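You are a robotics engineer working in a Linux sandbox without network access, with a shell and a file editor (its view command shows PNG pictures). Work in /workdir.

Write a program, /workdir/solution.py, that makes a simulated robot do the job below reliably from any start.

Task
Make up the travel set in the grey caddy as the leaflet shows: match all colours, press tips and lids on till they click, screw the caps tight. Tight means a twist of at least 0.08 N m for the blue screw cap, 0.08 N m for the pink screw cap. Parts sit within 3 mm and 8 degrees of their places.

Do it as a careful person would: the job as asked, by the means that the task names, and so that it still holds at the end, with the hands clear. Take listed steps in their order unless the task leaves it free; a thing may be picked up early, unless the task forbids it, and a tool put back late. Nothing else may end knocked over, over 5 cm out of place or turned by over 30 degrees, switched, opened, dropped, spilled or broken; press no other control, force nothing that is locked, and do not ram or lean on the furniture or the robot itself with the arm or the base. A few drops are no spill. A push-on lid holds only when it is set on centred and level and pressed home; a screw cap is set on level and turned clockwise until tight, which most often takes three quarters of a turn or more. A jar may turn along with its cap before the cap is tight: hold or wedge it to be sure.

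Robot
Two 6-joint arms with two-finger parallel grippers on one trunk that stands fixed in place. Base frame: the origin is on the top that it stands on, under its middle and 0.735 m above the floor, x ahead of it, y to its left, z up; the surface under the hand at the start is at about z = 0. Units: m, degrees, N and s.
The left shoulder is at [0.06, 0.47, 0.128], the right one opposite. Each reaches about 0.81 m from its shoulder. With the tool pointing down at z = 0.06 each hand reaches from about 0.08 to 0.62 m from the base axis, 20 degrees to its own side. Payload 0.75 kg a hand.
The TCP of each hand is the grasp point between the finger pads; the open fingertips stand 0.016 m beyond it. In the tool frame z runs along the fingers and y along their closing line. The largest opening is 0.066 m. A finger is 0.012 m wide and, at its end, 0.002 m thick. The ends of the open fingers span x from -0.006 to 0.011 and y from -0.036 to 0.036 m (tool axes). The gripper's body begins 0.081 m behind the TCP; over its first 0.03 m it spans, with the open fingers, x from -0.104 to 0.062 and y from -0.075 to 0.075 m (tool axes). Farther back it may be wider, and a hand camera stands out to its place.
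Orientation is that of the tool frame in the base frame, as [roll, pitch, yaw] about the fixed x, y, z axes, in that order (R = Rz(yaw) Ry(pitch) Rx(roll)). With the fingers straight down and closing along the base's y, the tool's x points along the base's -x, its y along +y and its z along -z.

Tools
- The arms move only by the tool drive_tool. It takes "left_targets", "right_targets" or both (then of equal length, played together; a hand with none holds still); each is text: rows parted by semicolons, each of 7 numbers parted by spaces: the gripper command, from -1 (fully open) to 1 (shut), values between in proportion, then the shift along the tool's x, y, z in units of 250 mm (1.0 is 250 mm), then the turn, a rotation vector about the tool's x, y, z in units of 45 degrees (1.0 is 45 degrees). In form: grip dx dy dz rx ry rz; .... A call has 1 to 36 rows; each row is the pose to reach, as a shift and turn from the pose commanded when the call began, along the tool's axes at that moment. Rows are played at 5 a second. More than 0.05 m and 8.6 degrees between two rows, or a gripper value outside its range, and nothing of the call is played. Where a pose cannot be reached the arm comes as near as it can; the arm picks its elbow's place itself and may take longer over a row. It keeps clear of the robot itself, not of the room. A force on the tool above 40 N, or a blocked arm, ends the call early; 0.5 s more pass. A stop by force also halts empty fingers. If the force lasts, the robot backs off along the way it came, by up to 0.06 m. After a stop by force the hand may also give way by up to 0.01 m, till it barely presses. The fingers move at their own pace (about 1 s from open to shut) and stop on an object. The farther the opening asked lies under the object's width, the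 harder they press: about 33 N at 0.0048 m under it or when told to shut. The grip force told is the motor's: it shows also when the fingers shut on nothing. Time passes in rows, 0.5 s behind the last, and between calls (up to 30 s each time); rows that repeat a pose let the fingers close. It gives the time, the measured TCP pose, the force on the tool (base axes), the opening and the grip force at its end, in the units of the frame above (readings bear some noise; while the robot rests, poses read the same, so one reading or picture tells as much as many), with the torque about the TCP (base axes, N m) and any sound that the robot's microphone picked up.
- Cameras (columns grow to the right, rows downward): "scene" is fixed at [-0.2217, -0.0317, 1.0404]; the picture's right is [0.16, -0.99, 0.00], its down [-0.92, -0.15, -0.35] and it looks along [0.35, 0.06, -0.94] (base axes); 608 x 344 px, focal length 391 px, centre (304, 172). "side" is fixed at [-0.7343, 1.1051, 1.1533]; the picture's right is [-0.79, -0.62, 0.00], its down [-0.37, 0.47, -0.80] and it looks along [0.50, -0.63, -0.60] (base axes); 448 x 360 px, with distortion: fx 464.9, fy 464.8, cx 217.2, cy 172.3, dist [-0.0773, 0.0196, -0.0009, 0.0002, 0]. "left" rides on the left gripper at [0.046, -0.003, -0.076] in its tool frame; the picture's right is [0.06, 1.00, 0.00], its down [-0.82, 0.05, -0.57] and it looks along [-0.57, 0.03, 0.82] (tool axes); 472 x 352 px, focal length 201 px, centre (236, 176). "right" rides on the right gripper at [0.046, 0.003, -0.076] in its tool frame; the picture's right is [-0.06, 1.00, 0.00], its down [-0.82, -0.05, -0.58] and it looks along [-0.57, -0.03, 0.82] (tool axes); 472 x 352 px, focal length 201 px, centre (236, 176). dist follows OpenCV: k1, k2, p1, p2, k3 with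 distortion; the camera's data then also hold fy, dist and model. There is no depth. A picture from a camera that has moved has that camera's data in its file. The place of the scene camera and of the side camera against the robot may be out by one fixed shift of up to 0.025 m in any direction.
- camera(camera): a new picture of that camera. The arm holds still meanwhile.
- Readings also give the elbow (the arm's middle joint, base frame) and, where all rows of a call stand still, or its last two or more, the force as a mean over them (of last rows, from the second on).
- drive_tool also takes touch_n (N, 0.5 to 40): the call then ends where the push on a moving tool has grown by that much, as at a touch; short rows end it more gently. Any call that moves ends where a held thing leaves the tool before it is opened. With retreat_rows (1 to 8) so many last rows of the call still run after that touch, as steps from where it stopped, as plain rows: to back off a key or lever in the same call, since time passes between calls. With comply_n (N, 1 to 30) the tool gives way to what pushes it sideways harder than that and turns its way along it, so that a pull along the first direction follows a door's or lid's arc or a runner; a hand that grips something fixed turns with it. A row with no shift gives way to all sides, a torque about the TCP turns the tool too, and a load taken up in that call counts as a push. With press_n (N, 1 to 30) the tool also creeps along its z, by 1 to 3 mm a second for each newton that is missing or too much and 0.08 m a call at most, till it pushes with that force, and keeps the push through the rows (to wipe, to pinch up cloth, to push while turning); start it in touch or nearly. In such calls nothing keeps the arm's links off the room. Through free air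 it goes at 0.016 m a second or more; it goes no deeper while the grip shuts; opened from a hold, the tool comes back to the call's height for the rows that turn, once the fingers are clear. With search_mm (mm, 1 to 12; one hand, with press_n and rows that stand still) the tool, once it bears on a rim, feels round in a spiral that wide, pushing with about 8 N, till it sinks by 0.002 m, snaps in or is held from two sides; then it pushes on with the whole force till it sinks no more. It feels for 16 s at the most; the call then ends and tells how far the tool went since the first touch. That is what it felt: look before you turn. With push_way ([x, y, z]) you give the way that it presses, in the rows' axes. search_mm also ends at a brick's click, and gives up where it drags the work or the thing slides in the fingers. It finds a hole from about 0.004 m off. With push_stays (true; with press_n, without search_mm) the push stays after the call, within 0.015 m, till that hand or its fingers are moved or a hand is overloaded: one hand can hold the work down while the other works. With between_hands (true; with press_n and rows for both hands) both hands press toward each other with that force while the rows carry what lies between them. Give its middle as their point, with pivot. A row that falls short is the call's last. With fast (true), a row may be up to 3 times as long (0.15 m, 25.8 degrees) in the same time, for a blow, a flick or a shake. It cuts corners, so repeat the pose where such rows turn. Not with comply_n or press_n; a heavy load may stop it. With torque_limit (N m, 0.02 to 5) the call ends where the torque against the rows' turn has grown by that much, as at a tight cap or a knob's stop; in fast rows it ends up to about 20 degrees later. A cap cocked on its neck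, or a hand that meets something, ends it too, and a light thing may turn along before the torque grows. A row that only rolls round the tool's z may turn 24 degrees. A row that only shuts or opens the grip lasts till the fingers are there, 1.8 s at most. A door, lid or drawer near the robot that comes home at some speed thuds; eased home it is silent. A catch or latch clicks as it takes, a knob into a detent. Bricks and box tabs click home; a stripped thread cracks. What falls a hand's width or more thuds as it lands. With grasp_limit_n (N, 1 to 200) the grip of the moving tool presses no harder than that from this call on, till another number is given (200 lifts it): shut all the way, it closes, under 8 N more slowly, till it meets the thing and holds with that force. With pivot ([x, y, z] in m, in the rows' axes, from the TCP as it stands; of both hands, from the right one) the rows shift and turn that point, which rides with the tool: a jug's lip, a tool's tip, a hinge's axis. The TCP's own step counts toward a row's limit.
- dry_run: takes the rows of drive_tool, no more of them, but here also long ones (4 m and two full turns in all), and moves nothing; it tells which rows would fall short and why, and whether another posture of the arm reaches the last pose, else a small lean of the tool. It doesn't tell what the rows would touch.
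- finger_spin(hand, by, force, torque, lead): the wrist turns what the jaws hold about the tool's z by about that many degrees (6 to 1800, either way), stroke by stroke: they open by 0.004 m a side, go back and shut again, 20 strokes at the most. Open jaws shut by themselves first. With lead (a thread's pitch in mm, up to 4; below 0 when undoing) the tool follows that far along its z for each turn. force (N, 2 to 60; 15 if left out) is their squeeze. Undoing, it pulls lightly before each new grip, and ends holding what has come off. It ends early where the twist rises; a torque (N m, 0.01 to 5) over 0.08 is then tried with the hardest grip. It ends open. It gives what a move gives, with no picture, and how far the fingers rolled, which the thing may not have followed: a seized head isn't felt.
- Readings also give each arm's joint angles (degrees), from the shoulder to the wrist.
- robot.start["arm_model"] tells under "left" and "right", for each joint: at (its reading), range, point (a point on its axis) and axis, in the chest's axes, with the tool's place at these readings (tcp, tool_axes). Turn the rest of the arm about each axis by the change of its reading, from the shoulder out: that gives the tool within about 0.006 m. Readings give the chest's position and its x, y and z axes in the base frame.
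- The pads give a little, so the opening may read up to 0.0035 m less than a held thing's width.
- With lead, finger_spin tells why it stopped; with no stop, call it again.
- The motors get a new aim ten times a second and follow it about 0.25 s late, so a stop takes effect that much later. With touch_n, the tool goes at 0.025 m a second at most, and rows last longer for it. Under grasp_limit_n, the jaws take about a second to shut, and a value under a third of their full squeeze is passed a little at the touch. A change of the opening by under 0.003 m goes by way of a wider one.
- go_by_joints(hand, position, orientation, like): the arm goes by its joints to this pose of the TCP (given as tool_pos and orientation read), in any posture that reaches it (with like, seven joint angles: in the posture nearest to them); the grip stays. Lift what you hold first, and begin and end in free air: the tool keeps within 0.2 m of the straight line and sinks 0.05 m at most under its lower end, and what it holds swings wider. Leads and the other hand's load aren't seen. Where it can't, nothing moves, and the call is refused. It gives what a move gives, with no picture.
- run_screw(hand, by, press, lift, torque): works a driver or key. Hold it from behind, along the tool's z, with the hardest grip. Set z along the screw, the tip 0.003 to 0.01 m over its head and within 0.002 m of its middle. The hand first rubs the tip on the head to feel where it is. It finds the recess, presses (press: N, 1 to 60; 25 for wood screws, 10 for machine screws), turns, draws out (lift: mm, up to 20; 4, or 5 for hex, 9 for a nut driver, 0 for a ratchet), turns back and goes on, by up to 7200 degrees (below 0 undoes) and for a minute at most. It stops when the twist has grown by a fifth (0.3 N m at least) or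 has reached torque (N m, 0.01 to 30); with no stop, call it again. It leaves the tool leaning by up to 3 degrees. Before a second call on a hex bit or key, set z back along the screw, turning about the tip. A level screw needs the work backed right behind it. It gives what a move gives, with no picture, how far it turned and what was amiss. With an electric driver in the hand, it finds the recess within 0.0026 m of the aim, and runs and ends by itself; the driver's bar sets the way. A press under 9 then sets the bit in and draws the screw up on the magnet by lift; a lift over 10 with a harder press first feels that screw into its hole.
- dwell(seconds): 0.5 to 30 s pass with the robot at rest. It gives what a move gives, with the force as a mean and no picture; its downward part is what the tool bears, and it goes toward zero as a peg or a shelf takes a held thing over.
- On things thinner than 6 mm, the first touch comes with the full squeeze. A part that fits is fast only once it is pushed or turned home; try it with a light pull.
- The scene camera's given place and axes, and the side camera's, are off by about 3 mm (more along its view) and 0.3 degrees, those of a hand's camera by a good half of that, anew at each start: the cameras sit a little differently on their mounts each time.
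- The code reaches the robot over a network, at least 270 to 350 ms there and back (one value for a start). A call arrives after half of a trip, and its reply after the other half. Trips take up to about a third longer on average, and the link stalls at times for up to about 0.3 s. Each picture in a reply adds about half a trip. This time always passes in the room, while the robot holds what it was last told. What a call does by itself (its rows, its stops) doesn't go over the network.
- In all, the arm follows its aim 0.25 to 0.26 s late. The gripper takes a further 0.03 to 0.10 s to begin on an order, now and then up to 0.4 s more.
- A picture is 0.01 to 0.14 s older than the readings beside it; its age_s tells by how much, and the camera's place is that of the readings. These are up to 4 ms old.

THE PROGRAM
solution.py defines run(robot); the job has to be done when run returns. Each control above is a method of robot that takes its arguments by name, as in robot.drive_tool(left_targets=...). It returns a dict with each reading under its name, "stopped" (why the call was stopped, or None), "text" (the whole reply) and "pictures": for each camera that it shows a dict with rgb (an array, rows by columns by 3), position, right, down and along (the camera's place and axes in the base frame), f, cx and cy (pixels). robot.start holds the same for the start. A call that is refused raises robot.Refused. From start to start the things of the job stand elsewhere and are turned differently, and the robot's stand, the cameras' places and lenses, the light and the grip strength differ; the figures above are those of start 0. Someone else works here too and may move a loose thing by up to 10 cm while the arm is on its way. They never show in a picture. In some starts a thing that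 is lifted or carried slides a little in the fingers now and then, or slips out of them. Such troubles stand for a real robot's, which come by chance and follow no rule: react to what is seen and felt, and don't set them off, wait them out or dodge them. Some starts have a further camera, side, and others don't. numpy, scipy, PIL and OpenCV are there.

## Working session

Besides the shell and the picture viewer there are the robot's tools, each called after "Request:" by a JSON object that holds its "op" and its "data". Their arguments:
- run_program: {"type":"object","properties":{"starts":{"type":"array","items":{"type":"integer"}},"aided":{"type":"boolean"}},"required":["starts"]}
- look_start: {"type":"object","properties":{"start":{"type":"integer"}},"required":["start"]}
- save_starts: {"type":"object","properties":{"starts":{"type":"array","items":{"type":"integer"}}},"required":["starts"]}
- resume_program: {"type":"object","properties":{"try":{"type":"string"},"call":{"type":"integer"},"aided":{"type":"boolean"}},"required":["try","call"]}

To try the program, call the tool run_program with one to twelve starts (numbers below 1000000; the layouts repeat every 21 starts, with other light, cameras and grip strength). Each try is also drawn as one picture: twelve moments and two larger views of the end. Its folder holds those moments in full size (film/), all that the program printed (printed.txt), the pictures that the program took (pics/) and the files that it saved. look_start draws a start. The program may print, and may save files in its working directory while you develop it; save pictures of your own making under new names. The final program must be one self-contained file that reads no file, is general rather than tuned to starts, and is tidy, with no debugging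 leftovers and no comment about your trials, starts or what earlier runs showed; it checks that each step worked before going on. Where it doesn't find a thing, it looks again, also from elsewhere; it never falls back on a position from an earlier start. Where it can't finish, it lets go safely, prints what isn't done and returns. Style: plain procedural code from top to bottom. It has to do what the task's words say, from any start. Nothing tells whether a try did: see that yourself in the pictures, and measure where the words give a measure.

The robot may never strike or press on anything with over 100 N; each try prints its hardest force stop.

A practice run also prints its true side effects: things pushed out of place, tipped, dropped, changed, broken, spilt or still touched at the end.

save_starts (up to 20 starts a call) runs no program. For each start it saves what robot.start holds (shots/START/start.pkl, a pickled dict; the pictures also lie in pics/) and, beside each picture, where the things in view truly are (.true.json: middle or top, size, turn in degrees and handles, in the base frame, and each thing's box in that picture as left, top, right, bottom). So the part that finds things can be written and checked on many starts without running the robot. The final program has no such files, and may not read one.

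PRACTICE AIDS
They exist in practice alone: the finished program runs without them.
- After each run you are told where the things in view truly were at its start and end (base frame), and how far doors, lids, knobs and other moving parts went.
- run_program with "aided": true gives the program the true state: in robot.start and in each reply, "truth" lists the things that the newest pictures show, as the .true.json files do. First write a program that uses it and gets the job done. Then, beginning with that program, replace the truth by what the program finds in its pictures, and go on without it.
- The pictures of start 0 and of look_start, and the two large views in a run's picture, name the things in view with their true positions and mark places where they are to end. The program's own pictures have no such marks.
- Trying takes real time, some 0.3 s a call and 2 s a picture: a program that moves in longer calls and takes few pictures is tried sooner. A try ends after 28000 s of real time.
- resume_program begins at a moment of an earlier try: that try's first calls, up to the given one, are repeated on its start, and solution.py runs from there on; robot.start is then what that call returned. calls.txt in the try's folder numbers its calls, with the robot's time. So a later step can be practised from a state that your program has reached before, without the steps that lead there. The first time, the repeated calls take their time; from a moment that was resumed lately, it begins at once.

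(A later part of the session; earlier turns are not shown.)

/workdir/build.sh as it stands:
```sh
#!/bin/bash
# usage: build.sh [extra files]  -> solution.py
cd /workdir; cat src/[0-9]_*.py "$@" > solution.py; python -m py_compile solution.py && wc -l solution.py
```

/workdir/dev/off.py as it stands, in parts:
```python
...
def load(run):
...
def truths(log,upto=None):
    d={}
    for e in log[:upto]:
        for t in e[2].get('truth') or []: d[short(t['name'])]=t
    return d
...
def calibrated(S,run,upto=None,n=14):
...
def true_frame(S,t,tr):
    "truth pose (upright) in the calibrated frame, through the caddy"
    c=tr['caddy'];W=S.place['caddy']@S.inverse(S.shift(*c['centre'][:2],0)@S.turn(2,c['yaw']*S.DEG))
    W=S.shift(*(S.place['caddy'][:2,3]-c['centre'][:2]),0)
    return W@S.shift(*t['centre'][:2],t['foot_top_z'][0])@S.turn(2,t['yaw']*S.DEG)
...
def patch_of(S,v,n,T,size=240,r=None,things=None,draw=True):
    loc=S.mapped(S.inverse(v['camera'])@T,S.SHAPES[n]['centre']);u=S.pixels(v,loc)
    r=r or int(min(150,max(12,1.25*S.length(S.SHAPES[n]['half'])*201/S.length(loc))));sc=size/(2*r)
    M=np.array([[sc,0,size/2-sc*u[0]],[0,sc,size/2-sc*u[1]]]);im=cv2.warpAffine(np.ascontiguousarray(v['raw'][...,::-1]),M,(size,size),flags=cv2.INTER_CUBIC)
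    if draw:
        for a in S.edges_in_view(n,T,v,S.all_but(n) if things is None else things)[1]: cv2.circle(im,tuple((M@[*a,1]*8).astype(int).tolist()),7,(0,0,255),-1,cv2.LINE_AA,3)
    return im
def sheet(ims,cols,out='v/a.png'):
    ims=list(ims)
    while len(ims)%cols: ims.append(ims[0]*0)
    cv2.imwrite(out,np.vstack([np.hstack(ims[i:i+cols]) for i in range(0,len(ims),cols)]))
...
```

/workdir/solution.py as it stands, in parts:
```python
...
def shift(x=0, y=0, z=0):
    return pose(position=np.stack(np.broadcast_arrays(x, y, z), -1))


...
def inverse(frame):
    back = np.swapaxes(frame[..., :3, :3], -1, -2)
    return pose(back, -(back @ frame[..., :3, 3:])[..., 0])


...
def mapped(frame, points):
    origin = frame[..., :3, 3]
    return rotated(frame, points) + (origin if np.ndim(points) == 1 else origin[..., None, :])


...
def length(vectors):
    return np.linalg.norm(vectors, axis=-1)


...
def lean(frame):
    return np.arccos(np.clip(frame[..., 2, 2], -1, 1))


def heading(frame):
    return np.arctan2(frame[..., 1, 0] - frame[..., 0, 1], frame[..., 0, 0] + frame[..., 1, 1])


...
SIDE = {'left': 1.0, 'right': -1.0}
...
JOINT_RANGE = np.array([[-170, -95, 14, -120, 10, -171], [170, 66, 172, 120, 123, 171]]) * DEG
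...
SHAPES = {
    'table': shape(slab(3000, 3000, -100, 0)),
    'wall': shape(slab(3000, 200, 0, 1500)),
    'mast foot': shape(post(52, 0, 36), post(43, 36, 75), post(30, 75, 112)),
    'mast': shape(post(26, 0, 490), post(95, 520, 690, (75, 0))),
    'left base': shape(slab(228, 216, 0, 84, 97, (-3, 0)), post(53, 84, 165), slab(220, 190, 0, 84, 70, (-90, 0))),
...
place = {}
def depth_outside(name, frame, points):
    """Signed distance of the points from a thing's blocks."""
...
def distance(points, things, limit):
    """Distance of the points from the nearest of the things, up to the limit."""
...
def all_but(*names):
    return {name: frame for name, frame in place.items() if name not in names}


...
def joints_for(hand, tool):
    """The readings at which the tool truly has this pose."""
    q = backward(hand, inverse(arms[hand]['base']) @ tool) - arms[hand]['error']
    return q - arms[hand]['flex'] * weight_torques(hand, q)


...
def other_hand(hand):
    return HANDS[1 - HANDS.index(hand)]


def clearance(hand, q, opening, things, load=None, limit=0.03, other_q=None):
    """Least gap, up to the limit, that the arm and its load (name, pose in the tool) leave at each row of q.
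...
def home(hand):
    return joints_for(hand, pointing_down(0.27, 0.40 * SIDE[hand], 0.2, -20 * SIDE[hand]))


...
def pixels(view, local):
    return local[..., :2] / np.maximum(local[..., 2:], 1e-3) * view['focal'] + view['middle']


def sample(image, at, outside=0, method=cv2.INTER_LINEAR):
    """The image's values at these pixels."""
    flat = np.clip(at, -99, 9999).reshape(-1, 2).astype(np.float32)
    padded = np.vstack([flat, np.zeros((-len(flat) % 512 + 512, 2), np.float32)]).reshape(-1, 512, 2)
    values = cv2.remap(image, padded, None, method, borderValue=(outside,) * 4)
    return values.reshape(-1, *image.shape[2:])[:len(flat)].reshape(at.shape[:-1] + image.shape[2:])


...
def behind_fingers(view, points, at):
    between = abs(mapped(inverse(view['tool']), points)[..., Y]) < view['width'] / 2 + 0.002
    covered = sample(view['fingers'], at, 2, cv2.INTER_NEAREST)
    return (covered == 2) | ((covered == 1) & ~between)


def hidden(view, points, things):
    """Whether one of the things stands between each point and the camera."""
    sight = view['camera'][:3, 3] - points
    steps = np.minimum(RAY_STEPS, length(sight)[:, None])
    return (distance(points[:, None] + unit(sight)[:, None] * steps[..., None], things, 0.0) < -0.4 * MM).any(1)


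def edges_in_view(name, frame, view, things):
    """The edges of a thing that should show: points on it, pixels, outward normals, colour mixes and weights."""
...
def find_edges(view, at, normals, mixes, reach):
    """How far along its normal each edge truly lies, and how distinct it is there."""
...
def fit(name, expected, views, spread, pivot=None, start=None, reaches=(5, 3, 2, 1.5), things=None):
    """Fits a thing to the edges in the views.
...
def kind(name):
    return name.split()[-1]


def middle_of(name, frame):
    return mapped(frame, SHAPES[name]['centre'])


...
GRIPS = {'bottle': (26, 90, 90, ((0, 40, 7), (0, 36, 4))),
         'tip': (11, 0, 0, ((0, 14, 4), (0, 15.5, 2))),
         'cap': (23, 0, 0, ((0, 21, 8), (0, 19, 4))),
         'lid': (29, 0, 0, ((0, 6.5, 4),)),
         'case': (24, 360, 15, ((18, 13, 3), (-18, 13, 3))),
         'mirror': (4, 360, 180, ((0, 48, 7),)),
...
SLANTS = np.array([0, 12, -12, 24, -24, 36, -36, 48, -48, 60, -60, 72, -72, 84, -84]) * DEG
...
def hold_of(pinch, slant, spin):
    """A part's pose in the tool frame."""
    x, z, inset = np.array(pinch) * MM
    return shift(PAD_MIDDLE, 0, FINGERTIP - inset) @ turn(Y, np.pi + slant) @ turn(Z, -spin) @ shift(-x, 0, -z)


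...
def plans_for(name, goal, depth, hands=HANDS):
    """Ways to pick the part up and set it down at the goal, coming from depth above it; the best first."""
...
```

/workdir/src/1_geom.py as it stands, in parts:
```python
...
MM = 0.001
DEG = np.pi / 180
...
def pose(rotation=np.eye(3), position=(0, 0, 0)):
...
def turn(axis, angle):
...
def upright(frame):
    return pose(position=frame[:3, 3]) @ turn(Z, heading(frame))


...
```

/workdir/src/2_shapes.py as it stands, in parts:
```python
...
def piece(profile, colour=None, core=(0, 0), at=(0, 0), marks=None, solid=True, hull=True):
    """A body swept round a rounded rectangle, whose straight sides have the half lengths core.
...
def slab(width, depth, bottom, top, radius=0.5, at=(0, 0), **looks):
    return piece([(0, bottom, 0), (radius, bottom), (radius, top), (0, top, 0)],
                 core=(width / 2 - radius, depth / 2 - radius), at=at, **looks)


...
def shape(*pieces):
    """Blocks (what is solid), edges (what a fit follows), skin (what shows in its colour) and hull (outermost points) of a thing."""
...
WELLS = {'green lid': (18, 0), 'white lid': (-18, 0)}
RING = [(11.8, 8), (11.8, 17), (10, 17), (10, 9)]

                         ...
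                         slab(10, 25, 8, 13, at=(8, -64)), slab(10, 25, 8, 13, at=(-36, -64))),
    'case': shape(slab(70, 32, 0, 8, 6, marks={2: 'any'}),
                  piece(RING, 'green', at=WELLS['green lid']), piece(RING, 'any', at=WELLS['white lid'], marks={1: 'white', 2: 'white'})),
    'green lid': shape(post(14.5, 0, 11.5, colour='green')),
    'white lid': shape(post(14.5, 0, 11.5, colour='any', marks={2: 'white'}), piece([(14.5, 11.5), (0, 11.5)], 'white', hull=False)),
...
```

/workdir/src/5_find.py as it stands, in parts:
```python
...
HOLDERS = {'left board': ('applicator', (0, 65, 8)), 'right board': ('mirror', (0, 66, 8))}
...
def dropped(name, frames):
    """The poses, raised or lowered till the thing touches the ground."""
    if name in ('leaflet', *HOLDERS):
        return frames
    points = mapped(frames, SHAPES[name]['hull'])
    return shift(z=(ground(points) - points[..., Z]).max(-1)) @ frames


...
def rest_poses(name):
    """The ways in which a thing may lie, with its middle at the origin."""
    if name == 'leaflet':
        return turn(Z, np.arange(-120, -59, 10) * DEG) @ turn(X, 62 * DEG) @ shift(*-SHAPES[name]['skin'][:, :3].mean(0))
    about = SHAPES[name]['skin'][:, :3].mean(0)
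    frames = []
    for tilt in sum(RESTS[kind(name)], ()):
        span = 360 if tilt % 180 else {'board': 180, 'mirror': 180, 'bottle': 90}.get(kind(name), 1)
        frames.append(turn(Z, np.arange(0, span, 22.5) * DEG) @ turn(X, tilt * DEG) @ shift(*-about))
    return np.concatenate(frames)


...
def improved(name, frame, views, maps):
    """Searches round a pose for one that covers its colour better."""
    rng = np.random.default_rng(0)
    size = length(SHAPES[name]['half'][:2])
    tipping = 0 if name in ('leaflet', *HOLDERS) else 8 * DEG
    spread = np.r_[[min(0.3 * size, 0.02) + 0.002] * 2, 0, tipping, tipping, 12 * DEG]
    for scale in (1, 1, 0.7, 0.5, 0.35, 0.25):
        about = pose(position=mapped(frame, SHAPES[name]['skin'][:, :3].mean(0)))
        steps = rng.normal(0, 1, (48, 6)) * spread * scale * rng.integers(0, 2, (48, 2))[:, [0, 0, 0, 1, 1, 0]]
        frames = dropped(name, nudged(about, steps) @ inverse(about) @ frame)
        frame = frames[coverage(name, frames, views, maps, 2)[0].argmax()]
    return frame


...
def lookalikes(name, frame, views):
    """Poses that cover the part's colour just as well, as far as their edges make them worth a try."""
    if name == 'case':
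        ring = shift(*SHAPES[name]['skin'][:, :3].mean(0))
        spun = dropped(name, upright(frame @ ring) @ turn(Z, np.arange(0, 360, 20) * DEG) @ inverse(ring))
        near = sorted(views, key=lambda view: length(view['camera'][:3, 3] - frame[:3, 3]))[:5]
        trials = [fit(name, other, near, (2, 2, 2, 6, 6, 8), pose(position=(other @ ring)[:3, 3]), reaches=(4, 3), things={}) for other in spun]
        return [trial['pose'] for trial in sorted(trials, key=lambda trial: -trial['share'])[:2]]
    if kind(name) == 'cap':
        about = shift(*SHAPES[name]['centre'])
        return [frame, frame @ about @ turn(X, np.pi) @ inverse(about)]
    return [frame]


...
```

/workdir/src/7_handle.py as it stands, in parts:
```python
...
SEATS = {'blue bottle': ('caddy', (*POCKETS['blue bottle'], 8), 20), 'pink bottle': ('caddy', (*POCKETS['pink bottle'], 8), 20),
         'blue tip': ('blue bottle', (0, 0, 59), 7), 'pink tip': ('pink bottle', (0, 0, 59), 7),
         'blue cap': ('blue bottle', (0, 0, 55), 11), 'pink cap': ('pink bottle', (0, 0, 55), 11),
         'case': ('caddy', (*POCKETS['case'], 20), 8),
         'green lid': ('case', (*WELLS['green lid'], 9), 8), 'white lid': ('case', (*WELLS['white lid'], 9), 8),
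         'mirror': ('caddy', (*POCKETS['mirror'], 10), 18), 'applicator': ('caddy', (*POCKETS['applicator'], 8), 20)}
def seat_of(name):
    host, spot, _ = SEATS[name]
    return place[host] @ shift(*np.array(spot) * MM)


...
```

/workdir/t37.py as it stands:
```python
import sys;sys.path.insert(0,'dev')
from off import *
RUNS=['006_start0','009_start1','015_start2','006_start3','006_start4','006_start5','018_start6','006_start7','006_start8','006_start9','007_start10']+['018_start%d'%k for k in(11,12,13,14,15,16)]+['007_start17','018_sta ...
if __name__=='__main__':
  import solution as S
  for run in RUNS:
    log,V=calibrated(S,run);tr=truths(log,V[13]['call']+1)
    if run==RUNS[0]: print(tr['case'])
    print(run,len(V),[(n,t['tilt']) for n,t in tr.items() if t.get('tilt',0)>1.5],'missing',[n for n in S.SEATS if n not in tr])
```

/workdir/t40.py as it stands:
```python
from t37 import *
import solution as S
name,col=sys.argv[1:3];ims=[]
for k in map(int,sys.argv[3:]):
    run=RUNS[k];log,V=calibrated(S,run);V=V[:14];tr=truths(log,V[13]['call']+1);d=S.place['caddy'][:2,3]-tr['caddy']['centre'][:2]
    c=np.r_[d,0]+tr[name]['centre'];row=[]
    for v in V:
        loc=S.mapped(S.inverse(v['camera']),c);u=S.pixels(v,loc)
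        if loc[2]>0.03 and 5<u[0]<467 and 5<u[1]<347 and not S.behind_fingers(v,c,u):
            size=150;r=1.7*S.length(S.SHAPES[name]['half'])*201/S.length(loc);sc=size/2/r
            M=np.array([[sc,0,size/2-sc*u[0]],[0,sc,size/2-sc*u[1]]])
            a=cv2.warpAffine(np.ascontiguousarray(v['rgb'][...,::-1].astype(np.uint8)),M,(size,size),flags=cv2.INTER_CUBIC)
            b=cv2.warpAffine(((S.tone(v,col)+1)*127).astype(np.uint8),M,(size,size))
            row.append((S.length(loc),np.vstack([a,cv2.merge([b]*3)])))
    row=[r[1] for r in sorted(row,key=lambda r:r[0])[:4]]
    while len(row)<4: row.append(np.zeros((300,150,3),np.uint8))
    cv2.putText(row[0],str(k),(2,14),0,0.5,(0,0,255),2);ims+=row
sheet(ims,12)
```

```bash
cd /workdir && cat > t42.py <<'E'
from t37 import *
import solution as S
log,V=calibrated(S,RUNS[0]);V=V[:14]
things={n:S.place[n] for n in('mast','mast foot','left base','right base','leaflet')}
print('      '+' '.join('%3d'%(y*100) for y in np.arange(0.48,-0.49,-0.04)))
for x in np.arange(0.5,-0.13,-0.04):
    P=np.array([[x,y,0.012] for y in np.arange(0.48,-0.49,-0.04)]);n=np.zeros(len(P),int)
    for v in V:
        loc=S.mapped(S.inverse(v['camera']),P);u=S.pixels(v,loc)
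        n+=(loc[:,2]>0.03)&(S.length(loc)<0.42)&(S.sample(v['fingers'],u,2,0)==0)&~S.hidden(v,P,things)
    print('%5.2f '%x+' '.join('%3d'%k if d>0.0 else '  #' for k,d in zip(n,S.distance(P,things,0.01))))
E
python t42.py
```

```text
       48  44  40  36  32  28  24  20  16  12   8   4   0  -3  -7 -11 -15 -19 -23 -27 -31 -35 -39 -43 -47
 0.50   0   0   0   0   0   0   0   0   0   0   0   0   0   0   0   0   0   0   1   0   0   0   0   0   0
 0.46   0   0   0   1   1   1   1   0   0   0   0   0   0   0   0   0   0   0   1   1   1   1   0   0   0
 0.42   0   1   1   1   1   1   1   #   #   #   #   #   #   #   #   #   #   #   2   1   1   1   1   1   0
 0.38   1   1   1   1   1   2   2   #   #   #   #   #   #   #   #   #   #   #   2   2   2   1   1   1   1
 0.34   1   1   1   2   2   2   2   #   #   #   #   #   #   #   #   #   #   #   2   2   2   2   1   1   1
 0.30   1   1   2   2   2   2   2   #   #   #   #   #   #   #   #   #   #   #   1   2   2   2   2   1   1
 0.26   1   1   2   2   2   2   3   3   4   5   5   5   6   6   5   6   3   4   4   3   2   2   2   1   1
 0.22   1   2   2   2   2   3   2   3   4   6   7   7   8   7   7   6   6   4   2   3   3   2   2   2   1
 0.18   0   1   2   2   3   3   5   5   6   8   9  11  10  11  10   7   6   4   2   3   3   3   2   1   0
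 0.14   #   #   #   2   3   4   5   6   8  10  10  10  10  10  11  10   8   6   4   4   3   3   #   #   #
 0.10   #   #   #   1   3   5   5   6   8   9  10   9   6   9  10   9   9   7   5   5   4   1   #   #   #
 0.06   #   #   #   1   3   4   4   4   5   7   8   6   8   6   8   8   7   5   4   4   4   1   #   #   #
 0.02   #   #   #   2   2   3   4   4   3   5   4   #   #   #   4   4   4   4   4   4   3   2   #   #   #
-0.02   #   #   #   1   1   2   2   2   2   2   3   #   #   #   2   1   2   2   2   2   1   1   #   #   #
-0.06   #   #   #   1   1   2   1   1   2   1   1   1   0   1   1   1   2   1   1   2   1   1   #   #   #
-0.10   #   #   #   1   1   1   1   2   2   3   1   1   0   1   2   2   2   2   1   1   1   1   #   #   #
```

```bash
cd /workdir && python t40.py "case" white 1 2 7 8 12 13 15 18 10 && echo ok
```

```text
ok
```

View /workdir/v/a.png

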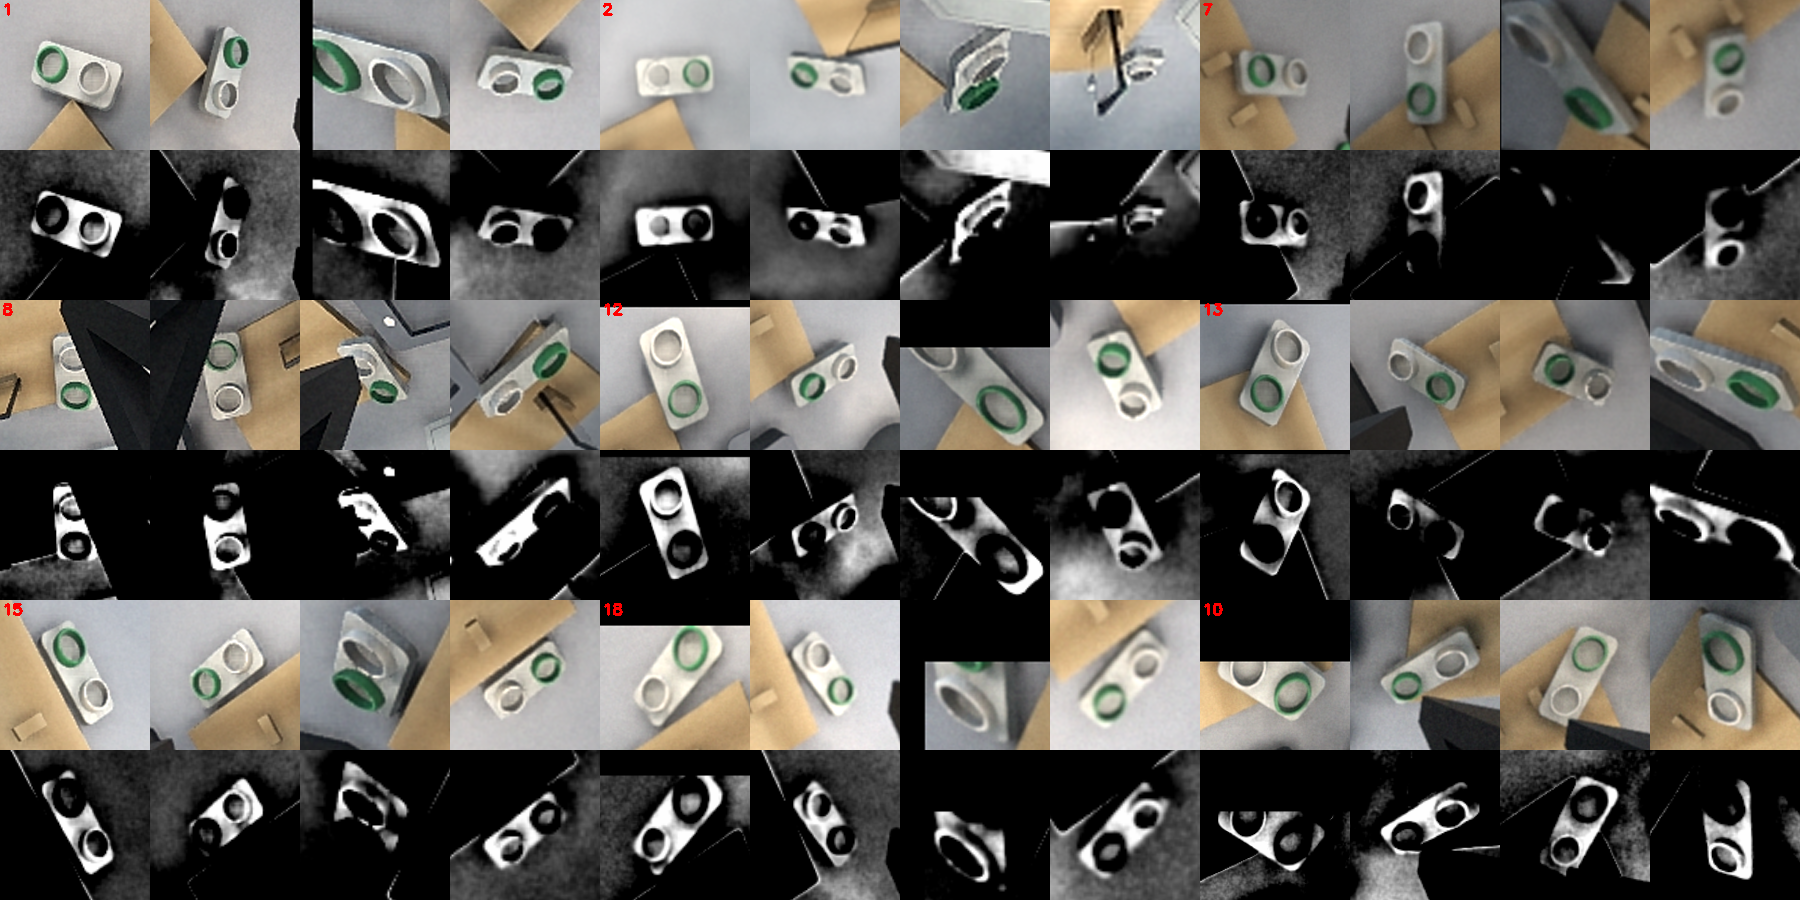

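```bash
cd /workdir && cat > t43.py <<'E'
from t37 import *
import solution as S
name='case';ims=[]
for k in (2,3,13,15,18,8,4,11):
    run=RUNS[k];log,V=calibrated(S,run);V=V[:14];tr=truths(log,V[13]['call']+1);T=true_frame(S,tr[name],tr);c=S.middle_of(name,T)
    vs=[v for v in V if (lambda loc:loc[2]>0.03 and not S.behind_fingers(v,c,S.pixels(v,loc)))(S.mapped(S.inverse(v['camera']),c))]
    vs=sorted(vs,key=lambda v:S.length(v['camera'][:3,3]-c))
    f=S.fit(name,T,vs,(3,3,1,.3,.3,2),reaches=(3,2,1.5),things={});print(k,f['share'],f['count'],f['move'])
    for v in vs[:3]:
        F=S.fit(name,f['pose'],[v],(1,1,1,.3,.3,1),reaches=(2,1.5),things={})['pose']
        im=patch_of(S,v,name,F,300,draw=False);loc=S.mapped(S.inverse(v['camera'])@F,S.SHAPES[name]['centre']);u=S.pixels(v,loc)
        r=int(min(150,max(12,1.25*S.length(S.SHAPES[name]['half'])*201/S.length(loc))));sc=150/r
        p,at,nn,mx,sz=S.edges_in_view(name,F,v,{});al,st=S.find_edges(v,at,nn,mx,1.5)
        for a,l,t in zip(at,al,st): cv2.circle(im,tuple((((a-u)*sc+150)*8).astype(int).tolist()),8,(255,0,0) if t>0.3 and abs(l)<0.8 else (0,0,255),-1,cv2.LINE_AA,3)
        ims.append(im)
sheet(ims,6)
E
python t43.py && echo ok
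```

```text
2 0.5954626295430546 217.1511421498713 [-0.23 -0.49  0.99  0.02 -0.1  -0.43]
3 0.5177654592538702 386.1687547373307 [-0.31  0.31  1.79 -0.58  0.42 -1.23]
13 0.7366301746796693 539.5296630410422 [-0.6  -0.71  0.97 -0.27  0.17  0.29]
15 0.4341158720010167 311.60388878715753 [-0.65  1.57  0.54  0.49  0.11  1.5 ]
18 0.538982538659642 383.3072218289198 [-1.49  0.24  0.65 -0.31  0.38  0.28]
8 0.7909438434099783 403.5606072908638 [-0.65  0.14  1.02 -0.32  0.04 -0.01]
4 0.7557627627533403 427.7411321663492 [ 0.32 -0.79  0.6  -0.53  0.12 -0.33]
11 0.4820874111081493 344.5748608411315 [ 0.11 -1.09  0.48  0.7   0.15  1.37]
ok
```

View /workdir/v/a.png

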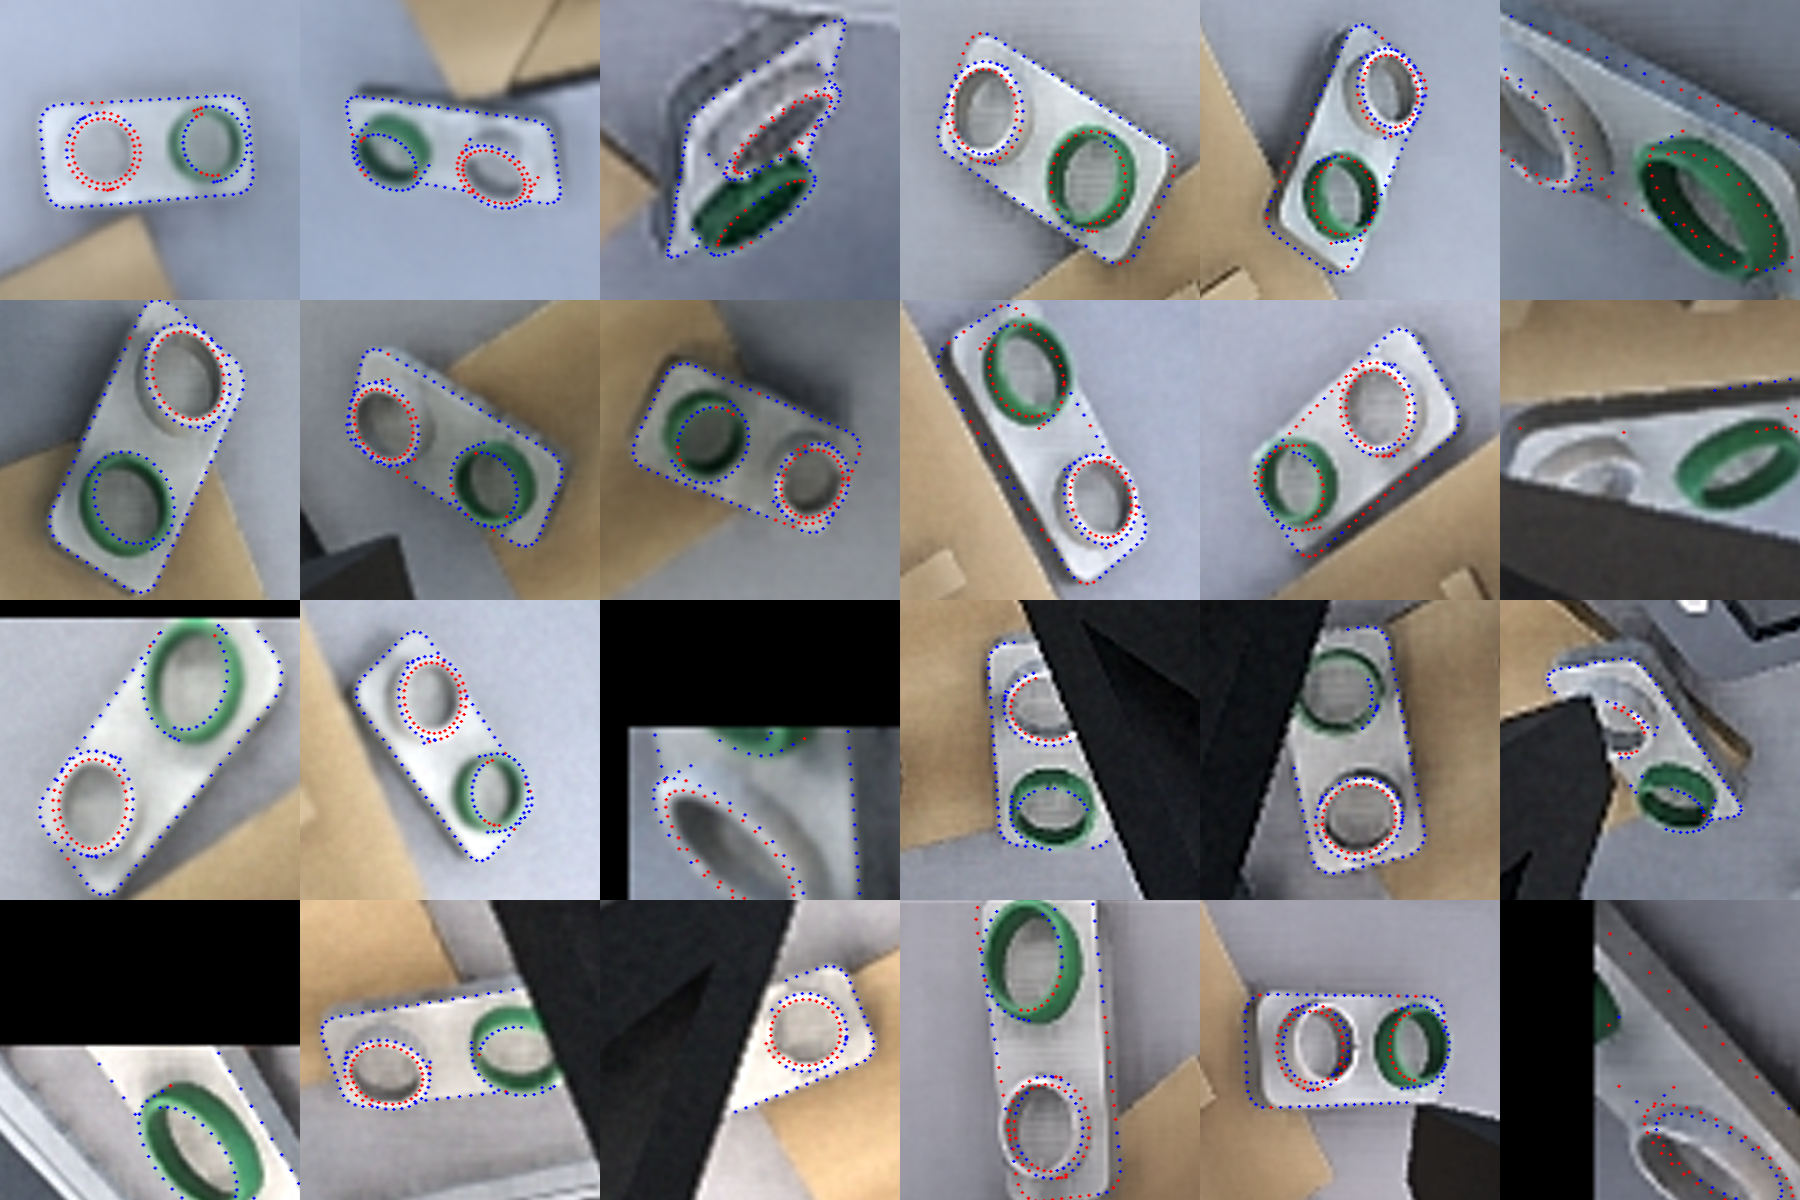

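```bash
cd /workdir && python - <<'E'
s=open('src/2_shapes.py').read()
s=s.replace("RING = [(11.8, 8), (11.8, 17), (10, 17), (10, 9)]","RING = [(11.9, 8), (11.8, 8), (11.8, 17), (10, 17), (10, 8), (9.9, 8)]")
s=s.replace("""    'case': shape(slab(70, 32, 0, 8, 6, marks={2: 'any'}),
                  piece(RING, 'green', at=WELLS['green lid']), piece(RING, 'any', at=WELLS['white lid'], marks={1: 'white', 2: 'white'})),
""","""    'case': shape(slab(70, 32, 0, 8, 6, marks={2: 'white'}), piece(RING, 'green', at=WELLS['green lid'], marks={1: 'green', 4: 'pink'}),
                  piece(RING, at=WELLS['white lid'], marks={2: 'white', 3: 'dark'})),
""")
open('src/2_shapes.py','w').write(s)
s=open('src/5_find.py').read()
s=s.replace("""        spun = dropped(name, upright(frame @ ring) @ turn(Z, np.arange(0, 360, 20) * DEG) @ inverse(ring))
        near = sorted(views, key=lambda view: length(view['camera'][:3, 3] - frame[:3, 3]))[:5]
        trials = [fit(name, other, near, (2, 2, 2, 6, 6, 8), pose(position=(other @ ring)[:3, 3]), reaches=(4, 3), things={}) for other in spun]
""","""        spun = upright(frame @ ring) @ turn(Z, np.arange(0, 360, 15) * DEG) @ inverse(ring)
        near = sorted(views, key=lambda view: -len(edges_in_view(name, frame, view, {})[0]) / length(view['camera'][:3, 3] - frame[:3, 3]))
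        trials = [fit(name, other, near[:4], (2, 2, 2, 8, 8, 8), frame @ ring, reaches=(5, 4, 2), things={}) for other in spun]
""")
s=s.replace("""    spread = np.r_[[min(0.3 * size, 0.02) + 0.002] * 2, 0, tipping, tipping, 12 * DEG]""","""    spread = np.r_[[min(0.3 * size, 0.02) + 0.002] * 2, 0.003 * (name == 'case'), tipping, tipping, 12 * DEG]""")
s=s.replace("    size = length(SHAPES[name]['half'][:2])\n","    size = SHAPES[name]['half'][:2].min() * 1.4\n")
s=s.replace("""    if name in ('leaflet', *HOLDERS):
        return frames
    points""","""    if name in ('leaflet', 'case', *HOLDERS):
        return frames
    points""")
s=s.replace("""    if name == 'leaflet':
        heights = -rests[:, Z, 3]
""","""    if name in ('leaflet', 'case'):
        heights = -rests[:, Z, 3] + 4 * MM * (name == 'case')
""")
open('src/5_find.py','w').write(s)
E
./build.sh dev/rec.py && (python t39.py 0 1 2 3 4 5 6 7 8 9 > v/o1.txt 2>&1 & python t39.py 10 11 12 13 14 15 16 17 18 19 > v/o2.txt 2>&1; wait; cat v/o1.txt v/o2.txt | grep .)
```

```text
1502 solution.py
0 006_start0 1.6s 7.2s
1 009_start1 1.6s 8.2s
2 015_start2 1.7s 8.1s
   !! white lid views 6 filled 0.75 share 0.58 count 59 err [-2.1  0.7  8.7] tilt 45/0 yaw 0
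3 006_start3 1.7s 7.7s
4 006_start4 1.7s 7.1s
5 006_start5 1.6s 6.9s
6 018_start6 1.5s 6.2s
7 006_start7 1.5s 7.5s
8 006_start8 1.7s 7.4s
9 006_start9 1.5s 6.7s
10 007_start10 1.5s 6.6s
11 018_start11 1.6s 7.3s
12 018_start12 1.7s 7.0s
13 018_start13 1.3s 7.2s
14 018_start14 1.6s 6.6s
   !! green lid views 8 filled 0.88 share 0.86 count 82 err [0.1 0.1 1.4] tilt 7/0 yaw 0
15 018_start15 1.6s 8.3s
16 018_start16 1.7s 8.2s
      white lid views 8 filled 0.38 share 0.88 count 301 err [-0.6  0.2  0.7] tilt 0/0 yaw 0
17 007_start17 1.6s 8.3s
      white lid views 8 filled 0.34 share 0.63 count 127 err [ 0.  -0.2  1. ] tilt 26/23 yaw 0
18 018_start18 1.8s 7.6s
   !! blue bottle views 4 filled 0.59 share 0.67 count 58 err [-1.8  1.6  0.8] tilt 0/0 yaw -8
   !! pink tip views 8 filled 0.79 share 0.58 count 82 err [ 1.7 -0.2  0.8] tilt 104/90 yaw 0
      green lid views 9 filled 0.87 share 0.60 count 136 err [-0.  -0.7 -0.1] tilt 5/0 yaw 0
      white lid views 8 filled 0.32 share 0.83 count 263 err [-1.2 -0.6  1. ] tilt 0/0 yaw 0
19 018_start19 1.6s 8.2s
```

```bash
cd /workdir && sed -i "s/'case': ('caddy', (\*POCKETS\['case'\], 20), 8)/'case': ('caddy', (*POCKETS['case'], 22), 6)/; s/(0, 0, 55), 11)/(0, 0, 55), 13.5)/g" src/7_handle.py && ./build.sh dev/rec.py && cat > t44.py <<'E'
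from t37 import *
import solution as S
S.dbg=lambda *a:0
STEPS=(('blue bottle','pink bottle'),('blue tip','pink tip'),('blue cap','pink cap'),('case',),('green lid','white lid'),('mirror',),('applicator',))
for k in map(int,sys.argv[1:]):
    log,V=calibrated(S,RUNS[k],40);S.place.update(pickle.load(open('v/place_%d.pkl'%k,'rb')));out=[];t0=time.time()
    for st in STEPS:
        for n in st:
            P=S.plans_for(n,S.seat_of(n),S.SEATS[n][2]*S.MM)
            c=S.middle_of(n,S.place[n])*1000;tl=S.lean(S.place[n])/S.DEG
            if not P: out.append('\n    NO PLAN %s (%d,%d) tilt %d'%(n,c[0],c[1],tl))
            elif P[0]['cost']>5 or tl>30: out.append('\n    %s (%d,%d) tilt %d: %s cost %.1f slant %d'%(n,c[0],c[1],tl,P[0]['hand'],P[0]['cost'],round(P[0]['slant']/S.DEG)))
            S.place[n]=S.seat_of(n)
    print(k,'caddy',(S.place['caddy'][:2,3]*1000).round(),round(S.heading(S.place['caddy'])/S.DEG),'%.0fs'%(time.time()-t0),''.join(out))
E
(python t44.py 0 1 2 3 4 5 6 7 8 9 > v/o1.txt 2>&1 & python t44.py 10 11 12 13 14 15 16 17 18 19 > v/o2.txt 2>&1; wait; cat v/o1.txt v/o2.txt | grep .)
```

```text
1502 solution.py
0 caddy [131. -46.] -90 12s 
1 caddy [141. -40.] -90 12s 
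    white lid (-5,-349) tilt 0: right cost 5.6 slant -24
2 caddy [139. -46.] -84 12s 
    white lid (-11,-106) tilt 45: left cost 3.5 slant 0
3 caddy [178. -47.] 102 10s 
4 caddy [127. -32.] -98 13s 
    NO PLAN blue bottle (246,329) tilt 90
5 caddy [150. -52.] -89 9s 
    blue tip (235,40) tilt 103: left cost 7.7 slant 84
    blue cap (184,55) tilt 89: left cost 4.4 slant 72
6 caddy [136.  59.] -90 9s 
    blue bottle (42,237) tilt 89: left cost 3.1 slant 60
    NO PLAN pink bottle (-34,334) tilt 92
7 caddy [129. -43.] -94 9s 
    NO PLAN blue tip (190,47) tilt 104
    pink cap (269,245) tilt 89: left cost 3.2 slant 60
8 caddy [169. -38.] 78 10s 
9 caddy [152.  13.] -108 8s 
    blue tip (17,212) tilt 104: left cost 6.4 slant 84
    NO PLAN blue cap (107,361) tilt 0
10 caddy [116.  25.] -83 9s 
    blue bottle (65,170) tilt 89: left cost 5.5 slant -48
    blue cap (261,251) tilt 89: left cost 4.0 slant 72
    pink cap (4,244) tilt 89: left cost 3.5 slant 60
    white lid (51,-329) tilt 0: right cost 6.4 slant 24
11 caddy [128. -51.] -94 11s 
12 caddy [152. -45.] -90 10s 
    pink bottle (143,53) tilt 50: left cost 2.3 slant 48
    NO PLAN blue tip (241,177) tilt 104
13 caddy [141.  -1.] -84 11s 
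    NO PLAN blue bottle (274,224) tilt 47
    blue tip (9,252) tilt 104: left cost 6.0 slant 72
14 caddy [172. -82.] 1 12s 
    NO PLAN blue tip (274,249) tilt 104
15 caddy [143. -27.] -93 9s 
    NO PLAN pink tip (272,282) tilt 103
    pink cap (268,236) tilt 89: left cost 3.5 slant 48
16 caddy [163. -56.] -90 11s 
17 caddy [151. -43.] -90 9s 
    blue bottle (-9,277) tilt 89: left cost 2.7 slant 48
    NO PLAN blue tip (180,57) tilt 104
18 caddy [130. -48.] -88 11s 
    NO PLAN pink tip (264,98) tilt 103
19 caddy [141. -52.] -91 9s 
    blue cap (138,298) tilt 89: left cost 2.8 slant 48
    pink cap (135,57) tilt 90: left cost 4.6 slant 60
```

```bash
cd /workdir && cat > t45.py <<'E'
from t37 import *
import solution as S
from solution import *
S.dbg=lambda *a:0
def why(k,name,hand,pinches=None):
    log,V=calibrated(S,RUNS[k],40);S.place.update(pickle.load(open('v/place_%d.pkl'%k,'rb')))
    width,sym,step,pins=GRIPS[kind(name)];frame=place[name];print(k,name,middle_of(name,frame)*1000,'axis',frame[:3,2],'gap to base',distance(mapped(frame,SHAPES[name]['hull']),{'left base':place['left base']},0.1).min()*1000)
    rows=[]
    for pinch in pinches or pins:
      for sl in SLANTS:
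        for sp in np.arange(0,360,step or 15)*DEG:
            P=frame@inverse(hold_of(pinch,sl,sp))
            if P[2,2]>-0.45 or abs(P[2,1])>0.4: continue
            q=joints_for(hand,np.array([P,P@shift(z=-0.02),P@shift(z=-0.045)]))
            spare=(np.minimum(q-JOINT_RANGE[0],JOINT_RANGE[1]-q)/DEG).min(0)
            if not spare.min()>-3: continue
            g={n:clearance(hand,q,(width+6)*MM,{n:T} if n!='self' else {},None,0.03,home(other_hand(hand)) if n=='self' else None).min()*1000 for n,T in list(all_but(name).items())+[('self',0)]}
            rows.append((min(min(g.values()),spare.min()),pinch,round(sl/DEG),round(sp/DEG),spare.round(),{n:round(x) for n,x in g.items() if x<8}))
    for r in sorted(rows,key=lambda r:-r[0])[:5]: print('   ',r)
why(9,'blue cap','left');why(6,'pink bottle','left');why(4,'blue bottle','left');why(13,'blue bottle','left');why(18,'pink tip','left');why(7,'blue tip','left');why(17,'blue tip','left');why(15,'pink tip','left')
E
python t45.py
```

```text
9 blue cap [107.19 361.48  15.9 ] axis [-0. -0.  1.] gap to base -5.329903779067474
    (np.float64(0.41053809083607695), (0, 19, 4), -48, 210, array([ 99.,  55.,  36., 117.,  33., 170.]), {'left board': 4, 'self': 0})
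    (np.float64(0.3915242509381497), (0, 19, 4), -24, 210, array([100.,  76.,  24., 118.,  46., 169.]), {'self': 0})
    (np.float64(0.28900222610189785), (0, 19, 4), -36, 210, array([ 99.,  65.,  30., 118.,  40., 170.]), {'self': 0})
    (np.float64(-1.2240124763849696), (0, 21, 8), -24, 210, array([100.,  76.,  24., 118.,  46., 169.]), {'self': -1})
    (np.float64(-2.045271394708101), (0, 21, 8), -36, 210, array([ 99.,  65.,  30., 118.,  40., 170.]), {'self': -2})
6 pink bottle [-34.06 334.51  14.02] axis [-1.    0.05 -0.05] gap to base 22.79953598330929
    (np.float64(4.9038247231552505), (0, 36, 4), -84, 90, array([ 39.,  77.,  25., 113.,  44.,  41.]), {'table': 7, 'self': 5})
    (np.float64(4.134372347989546), (0, 36, 4), 84, 270, array([ 38.,  78.,  25., 113.,  44., 122.]), {'table': 7, 'self': 4})
    (np.float64(2.36466668881684), (0, 40, 7), -84, 90, array([ 39.,  77.,  25., 113.,  43.,  40.]), {'table': 4, 'self': 2})
    (np.float64(1.6321728257983286), (0, 40, 7), 84, 270, array([ 38.,  77.,  25., 113.,  43., 122.]), {'table': 4, 'self': 2})
    (np.float64(0.12529814135800801), (0, 36, 4), -72, 90, array([ 29.,  72.,  29., 105.,  51.,  28.]), {'table': 6, 'self': 0})
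4 blue bottle [246.99 329.89  12.84] axis [-0.07  1.   -0.  ] gap to base 92.53583921301487
    (np.float64(8.195254636246714), (0, 36, 4), 84, 270, array([140.,  76.,  27., 108.,  33.,  52.]), {})
    (np.float64(8.192902428950323), (0, 36, 4), -84, 90, array([139.,  77.,  27., 109.,  33., 110.]), {})
    (np.float64(7.474228993088257), (0, 36, 4), 72, 270, array([150.,  73.,  22.,  88.,  29.,  75.]), {'table': 7})
    (np.float64(7.467819058884835), (0, 36, 4), -72, 90, array([149.,  73.,  22.,  89.,  29.,  85.]), {'table': 7})
    (np.float64(6.935437245044208), (0, 36, 4), 60, 270, array([162.,  74.,  18.,  67.,  32., 102.]), {'table': 7})
13 blue bottle [274.37 224.36  31.38] axis [0.74 0.02 0.68] gap to base 100.0
    (np.float64(13.528538931426734), (0, 36, 4), -84, 90, array([94., 65., 35., 65., 35., 99.]), {})
    (np.float64(13.079830391540106), (0, 36, 4), -72, 90, array([104.,  67.,  39.,  86.,  33.,  76.]), {})
    (np.float64(12.860124509927449), (0, 36, 4), 60, 270, array([114.,  65.,  45., 106.,  37., 107.]), {})
    (np.float64(12.845065795306713), (0, 36, 4), -60, 90, array([113.,  66.,  44., 106.,  36.,  55.]), {})
    (np.float64(12.445222906213724), (0, 36, 4), 72, 270, array([105.,  67.,  40.,  86.,  33.,  84.]), {})
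18 pink tip [264.25  98.26   7.76] axis [ 0.89  0.38 -0.24] gap to base 100.0
    (np.float64(-29.182753344712804), (0, 14, 4), -84, 105, array([119.,  45.,  65.,  93.,  40.,  50.]), {'table': 0, 'leaflet': -29})
    (np.float64(-30.068762631661457), (0, 15.5, 2), -84, 105, array([119.,  46.,  66.,  94.,  40.,  50.]), {'table': 2, 'leaflet': -30})
    (np.float64(-35.620927334166595), (0, 14, 4), -84, 120, array([117.,  38.,  73., 103.,  47.,  60.]), {'table': 1, 'leaflet': -36})
    (np.float64(-36.050302656158365), (0, 15.5, 2), 72, 285, array([125.,  40.,  69.,  83.,  49., 123.]), {'table': 1, 'leaflet': -36})
    (np.float64(-36.658034943707996), (0, 15.5, 2), -84, 120, array([117.,  38.,  73., 103.,  47.,  60.]), {'table': 3, 'leaflet': -37})
7 blue tip [190.22  47.88   6.98] axis [ 0.17 -0.95 -0.24] gap to base 100.0
    (np.float64(-6.935361631055876), (0, 15.5, 2), 84, 240, array([103.,  22.,  44., 107.,  23., 160.]), {'table': 0, 'caddy': -7})
    (np.float64(-7.054980520298651), (0, 15.5, 2), -84, 60, array([103.,  23.,  46., 107.,  24.,   1.]), {'table': 0, 'caddy': -7})
    (np.float64(-7.5319330805668505), (0, 15.5, 2), -72, 60, array([102.,   8.,  21., 109.,   2.,  -1.]), {'table': -1, 'caddy': -8})
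    (np.float64(-7.581470471048144), (0, 15.5, 2), 72, 240, array([102.,   5.,  17., 108.,   1., 162.]), {'table': -1, 'caddy': -8})
    (np.float64(-7.88820309204255), (0, 14, 4), -84, 60, array([103.,  24.,  47., 107.,  24.,   1.]), {'table': -1, 'caddy': -8})
17 blue tip [180.35  57.64   6.93] axis [-0.19 -0.95 -0.24] gap to base 100.0
    (np.float64(-6.7492842660574395), (0, 14, 4), 84, 255, array([ 89.,  30.,  59., 107.,  33., 153.]), {'table': 0, 'caddy': -7})
    (np.float64(-6.941111801032374), (0, 14, 4), -84, 75, array([ 89.,  31.,  61., 107.,  34.,   9.]), {'table': 0, 'caddy': -7})
    (np.float64(-7.31474761261336), (0, 15.5, 2), 84, 270, array([ 82.,  32.,  67.,  94.,  39., 163.]), {'table': -1, 'caddy': -7})
    (np.float64(-7.6028977547369925), (0, 14, 4), 84, 270, array([ 82.,  32.,  68.,  94.,  40., 163.]), {'table': -2, 'caddy': -8})
    (np.float64(-7.627671731885306), (0, 15.5, 2), 84, 255, array([ 89.,  30.,  58., 107.,  33., 153.]), {'table': 2, 'caddy': -8})
15 pink tip [272.69 282.94   6.22] axis [ 0.89  0.4  -0.24] gap to base 100.0
    (np.float64(1.0489655705241114), (0, 15.5, 2), 84, 285, array([144.,  59.,  44.,  96.,  49., 135.]), {'table': 1})
    (np.float64(1.0422058882112417), (0, 15.5, 2), -84, 105, array([144.,  59.,  44.,  96.,  49.,  26.]), {'table': 1})
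    (np.float64(0.35827592503624045), (0, 15.5, 2), 72, 285, array([150.,  52.,  50.,  90.,  46., 143.]), {'table': 0})
    (np.float64(0.34771459663795695), (0, 15.5, 2), -72, 105, array([149.,  53.,  49.,  90.,  46.,  18.]), {'table': 0})
    (np.float64(0.1472773016927035), (0, 15.5, 2), 84, 300, array([139.,  52.,  54., 107.,  44., 123.]), {'table': 0})
```

```bash
cd /workdir && cat > t46.py <<'E'
from t37 import *
import solution as S
from solution import *
ims=[]
for k,idx in((9,(0,6)),(6,(0,6)),(1,(7,13))):
    log,V=calibrated(S,RUNS[k]);V=V[:14]
    for i in idx:
        v=V[i];im=cv2.resize(np.clip(255*(v['rgb'][...,::-1]/255)**0.6,0,255).astype(np.uint8),None,fx=2,fy=2,interpolation=cv2.INTER_CUBIC)
        B=place[v['hand']+' base']
        g=np.mgrid[-260:160:2,-140:140:2].reshape(2,-1).T*MM
        for z,col in((0.001,(0,0,255)),(0.083,(0,255,0))):
            P=mapped(B,np.c_[g,np.full(len(g),0.04)]);P=P[abs(depth_outside('left base',B,P))<0.0007];P[:,2]=z
            for u in pixels(v,mapped(inverse(v['camera']),P)): cv2.circle(im,tuple(((u+0.5)*2).astype(int).tolist()),1,col,-1)
        u=pixels(v,mapped(inverse(v['camera'])@B,[0,-0.06*SIDE[v['hand']],0.03]))*2
        ims.append(cv2.getRectSubPix(im,(600,560),tuple(u.tolist())))
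sheet(ims,3)
E
python t46.py && echo ok
```

```text
ok
```

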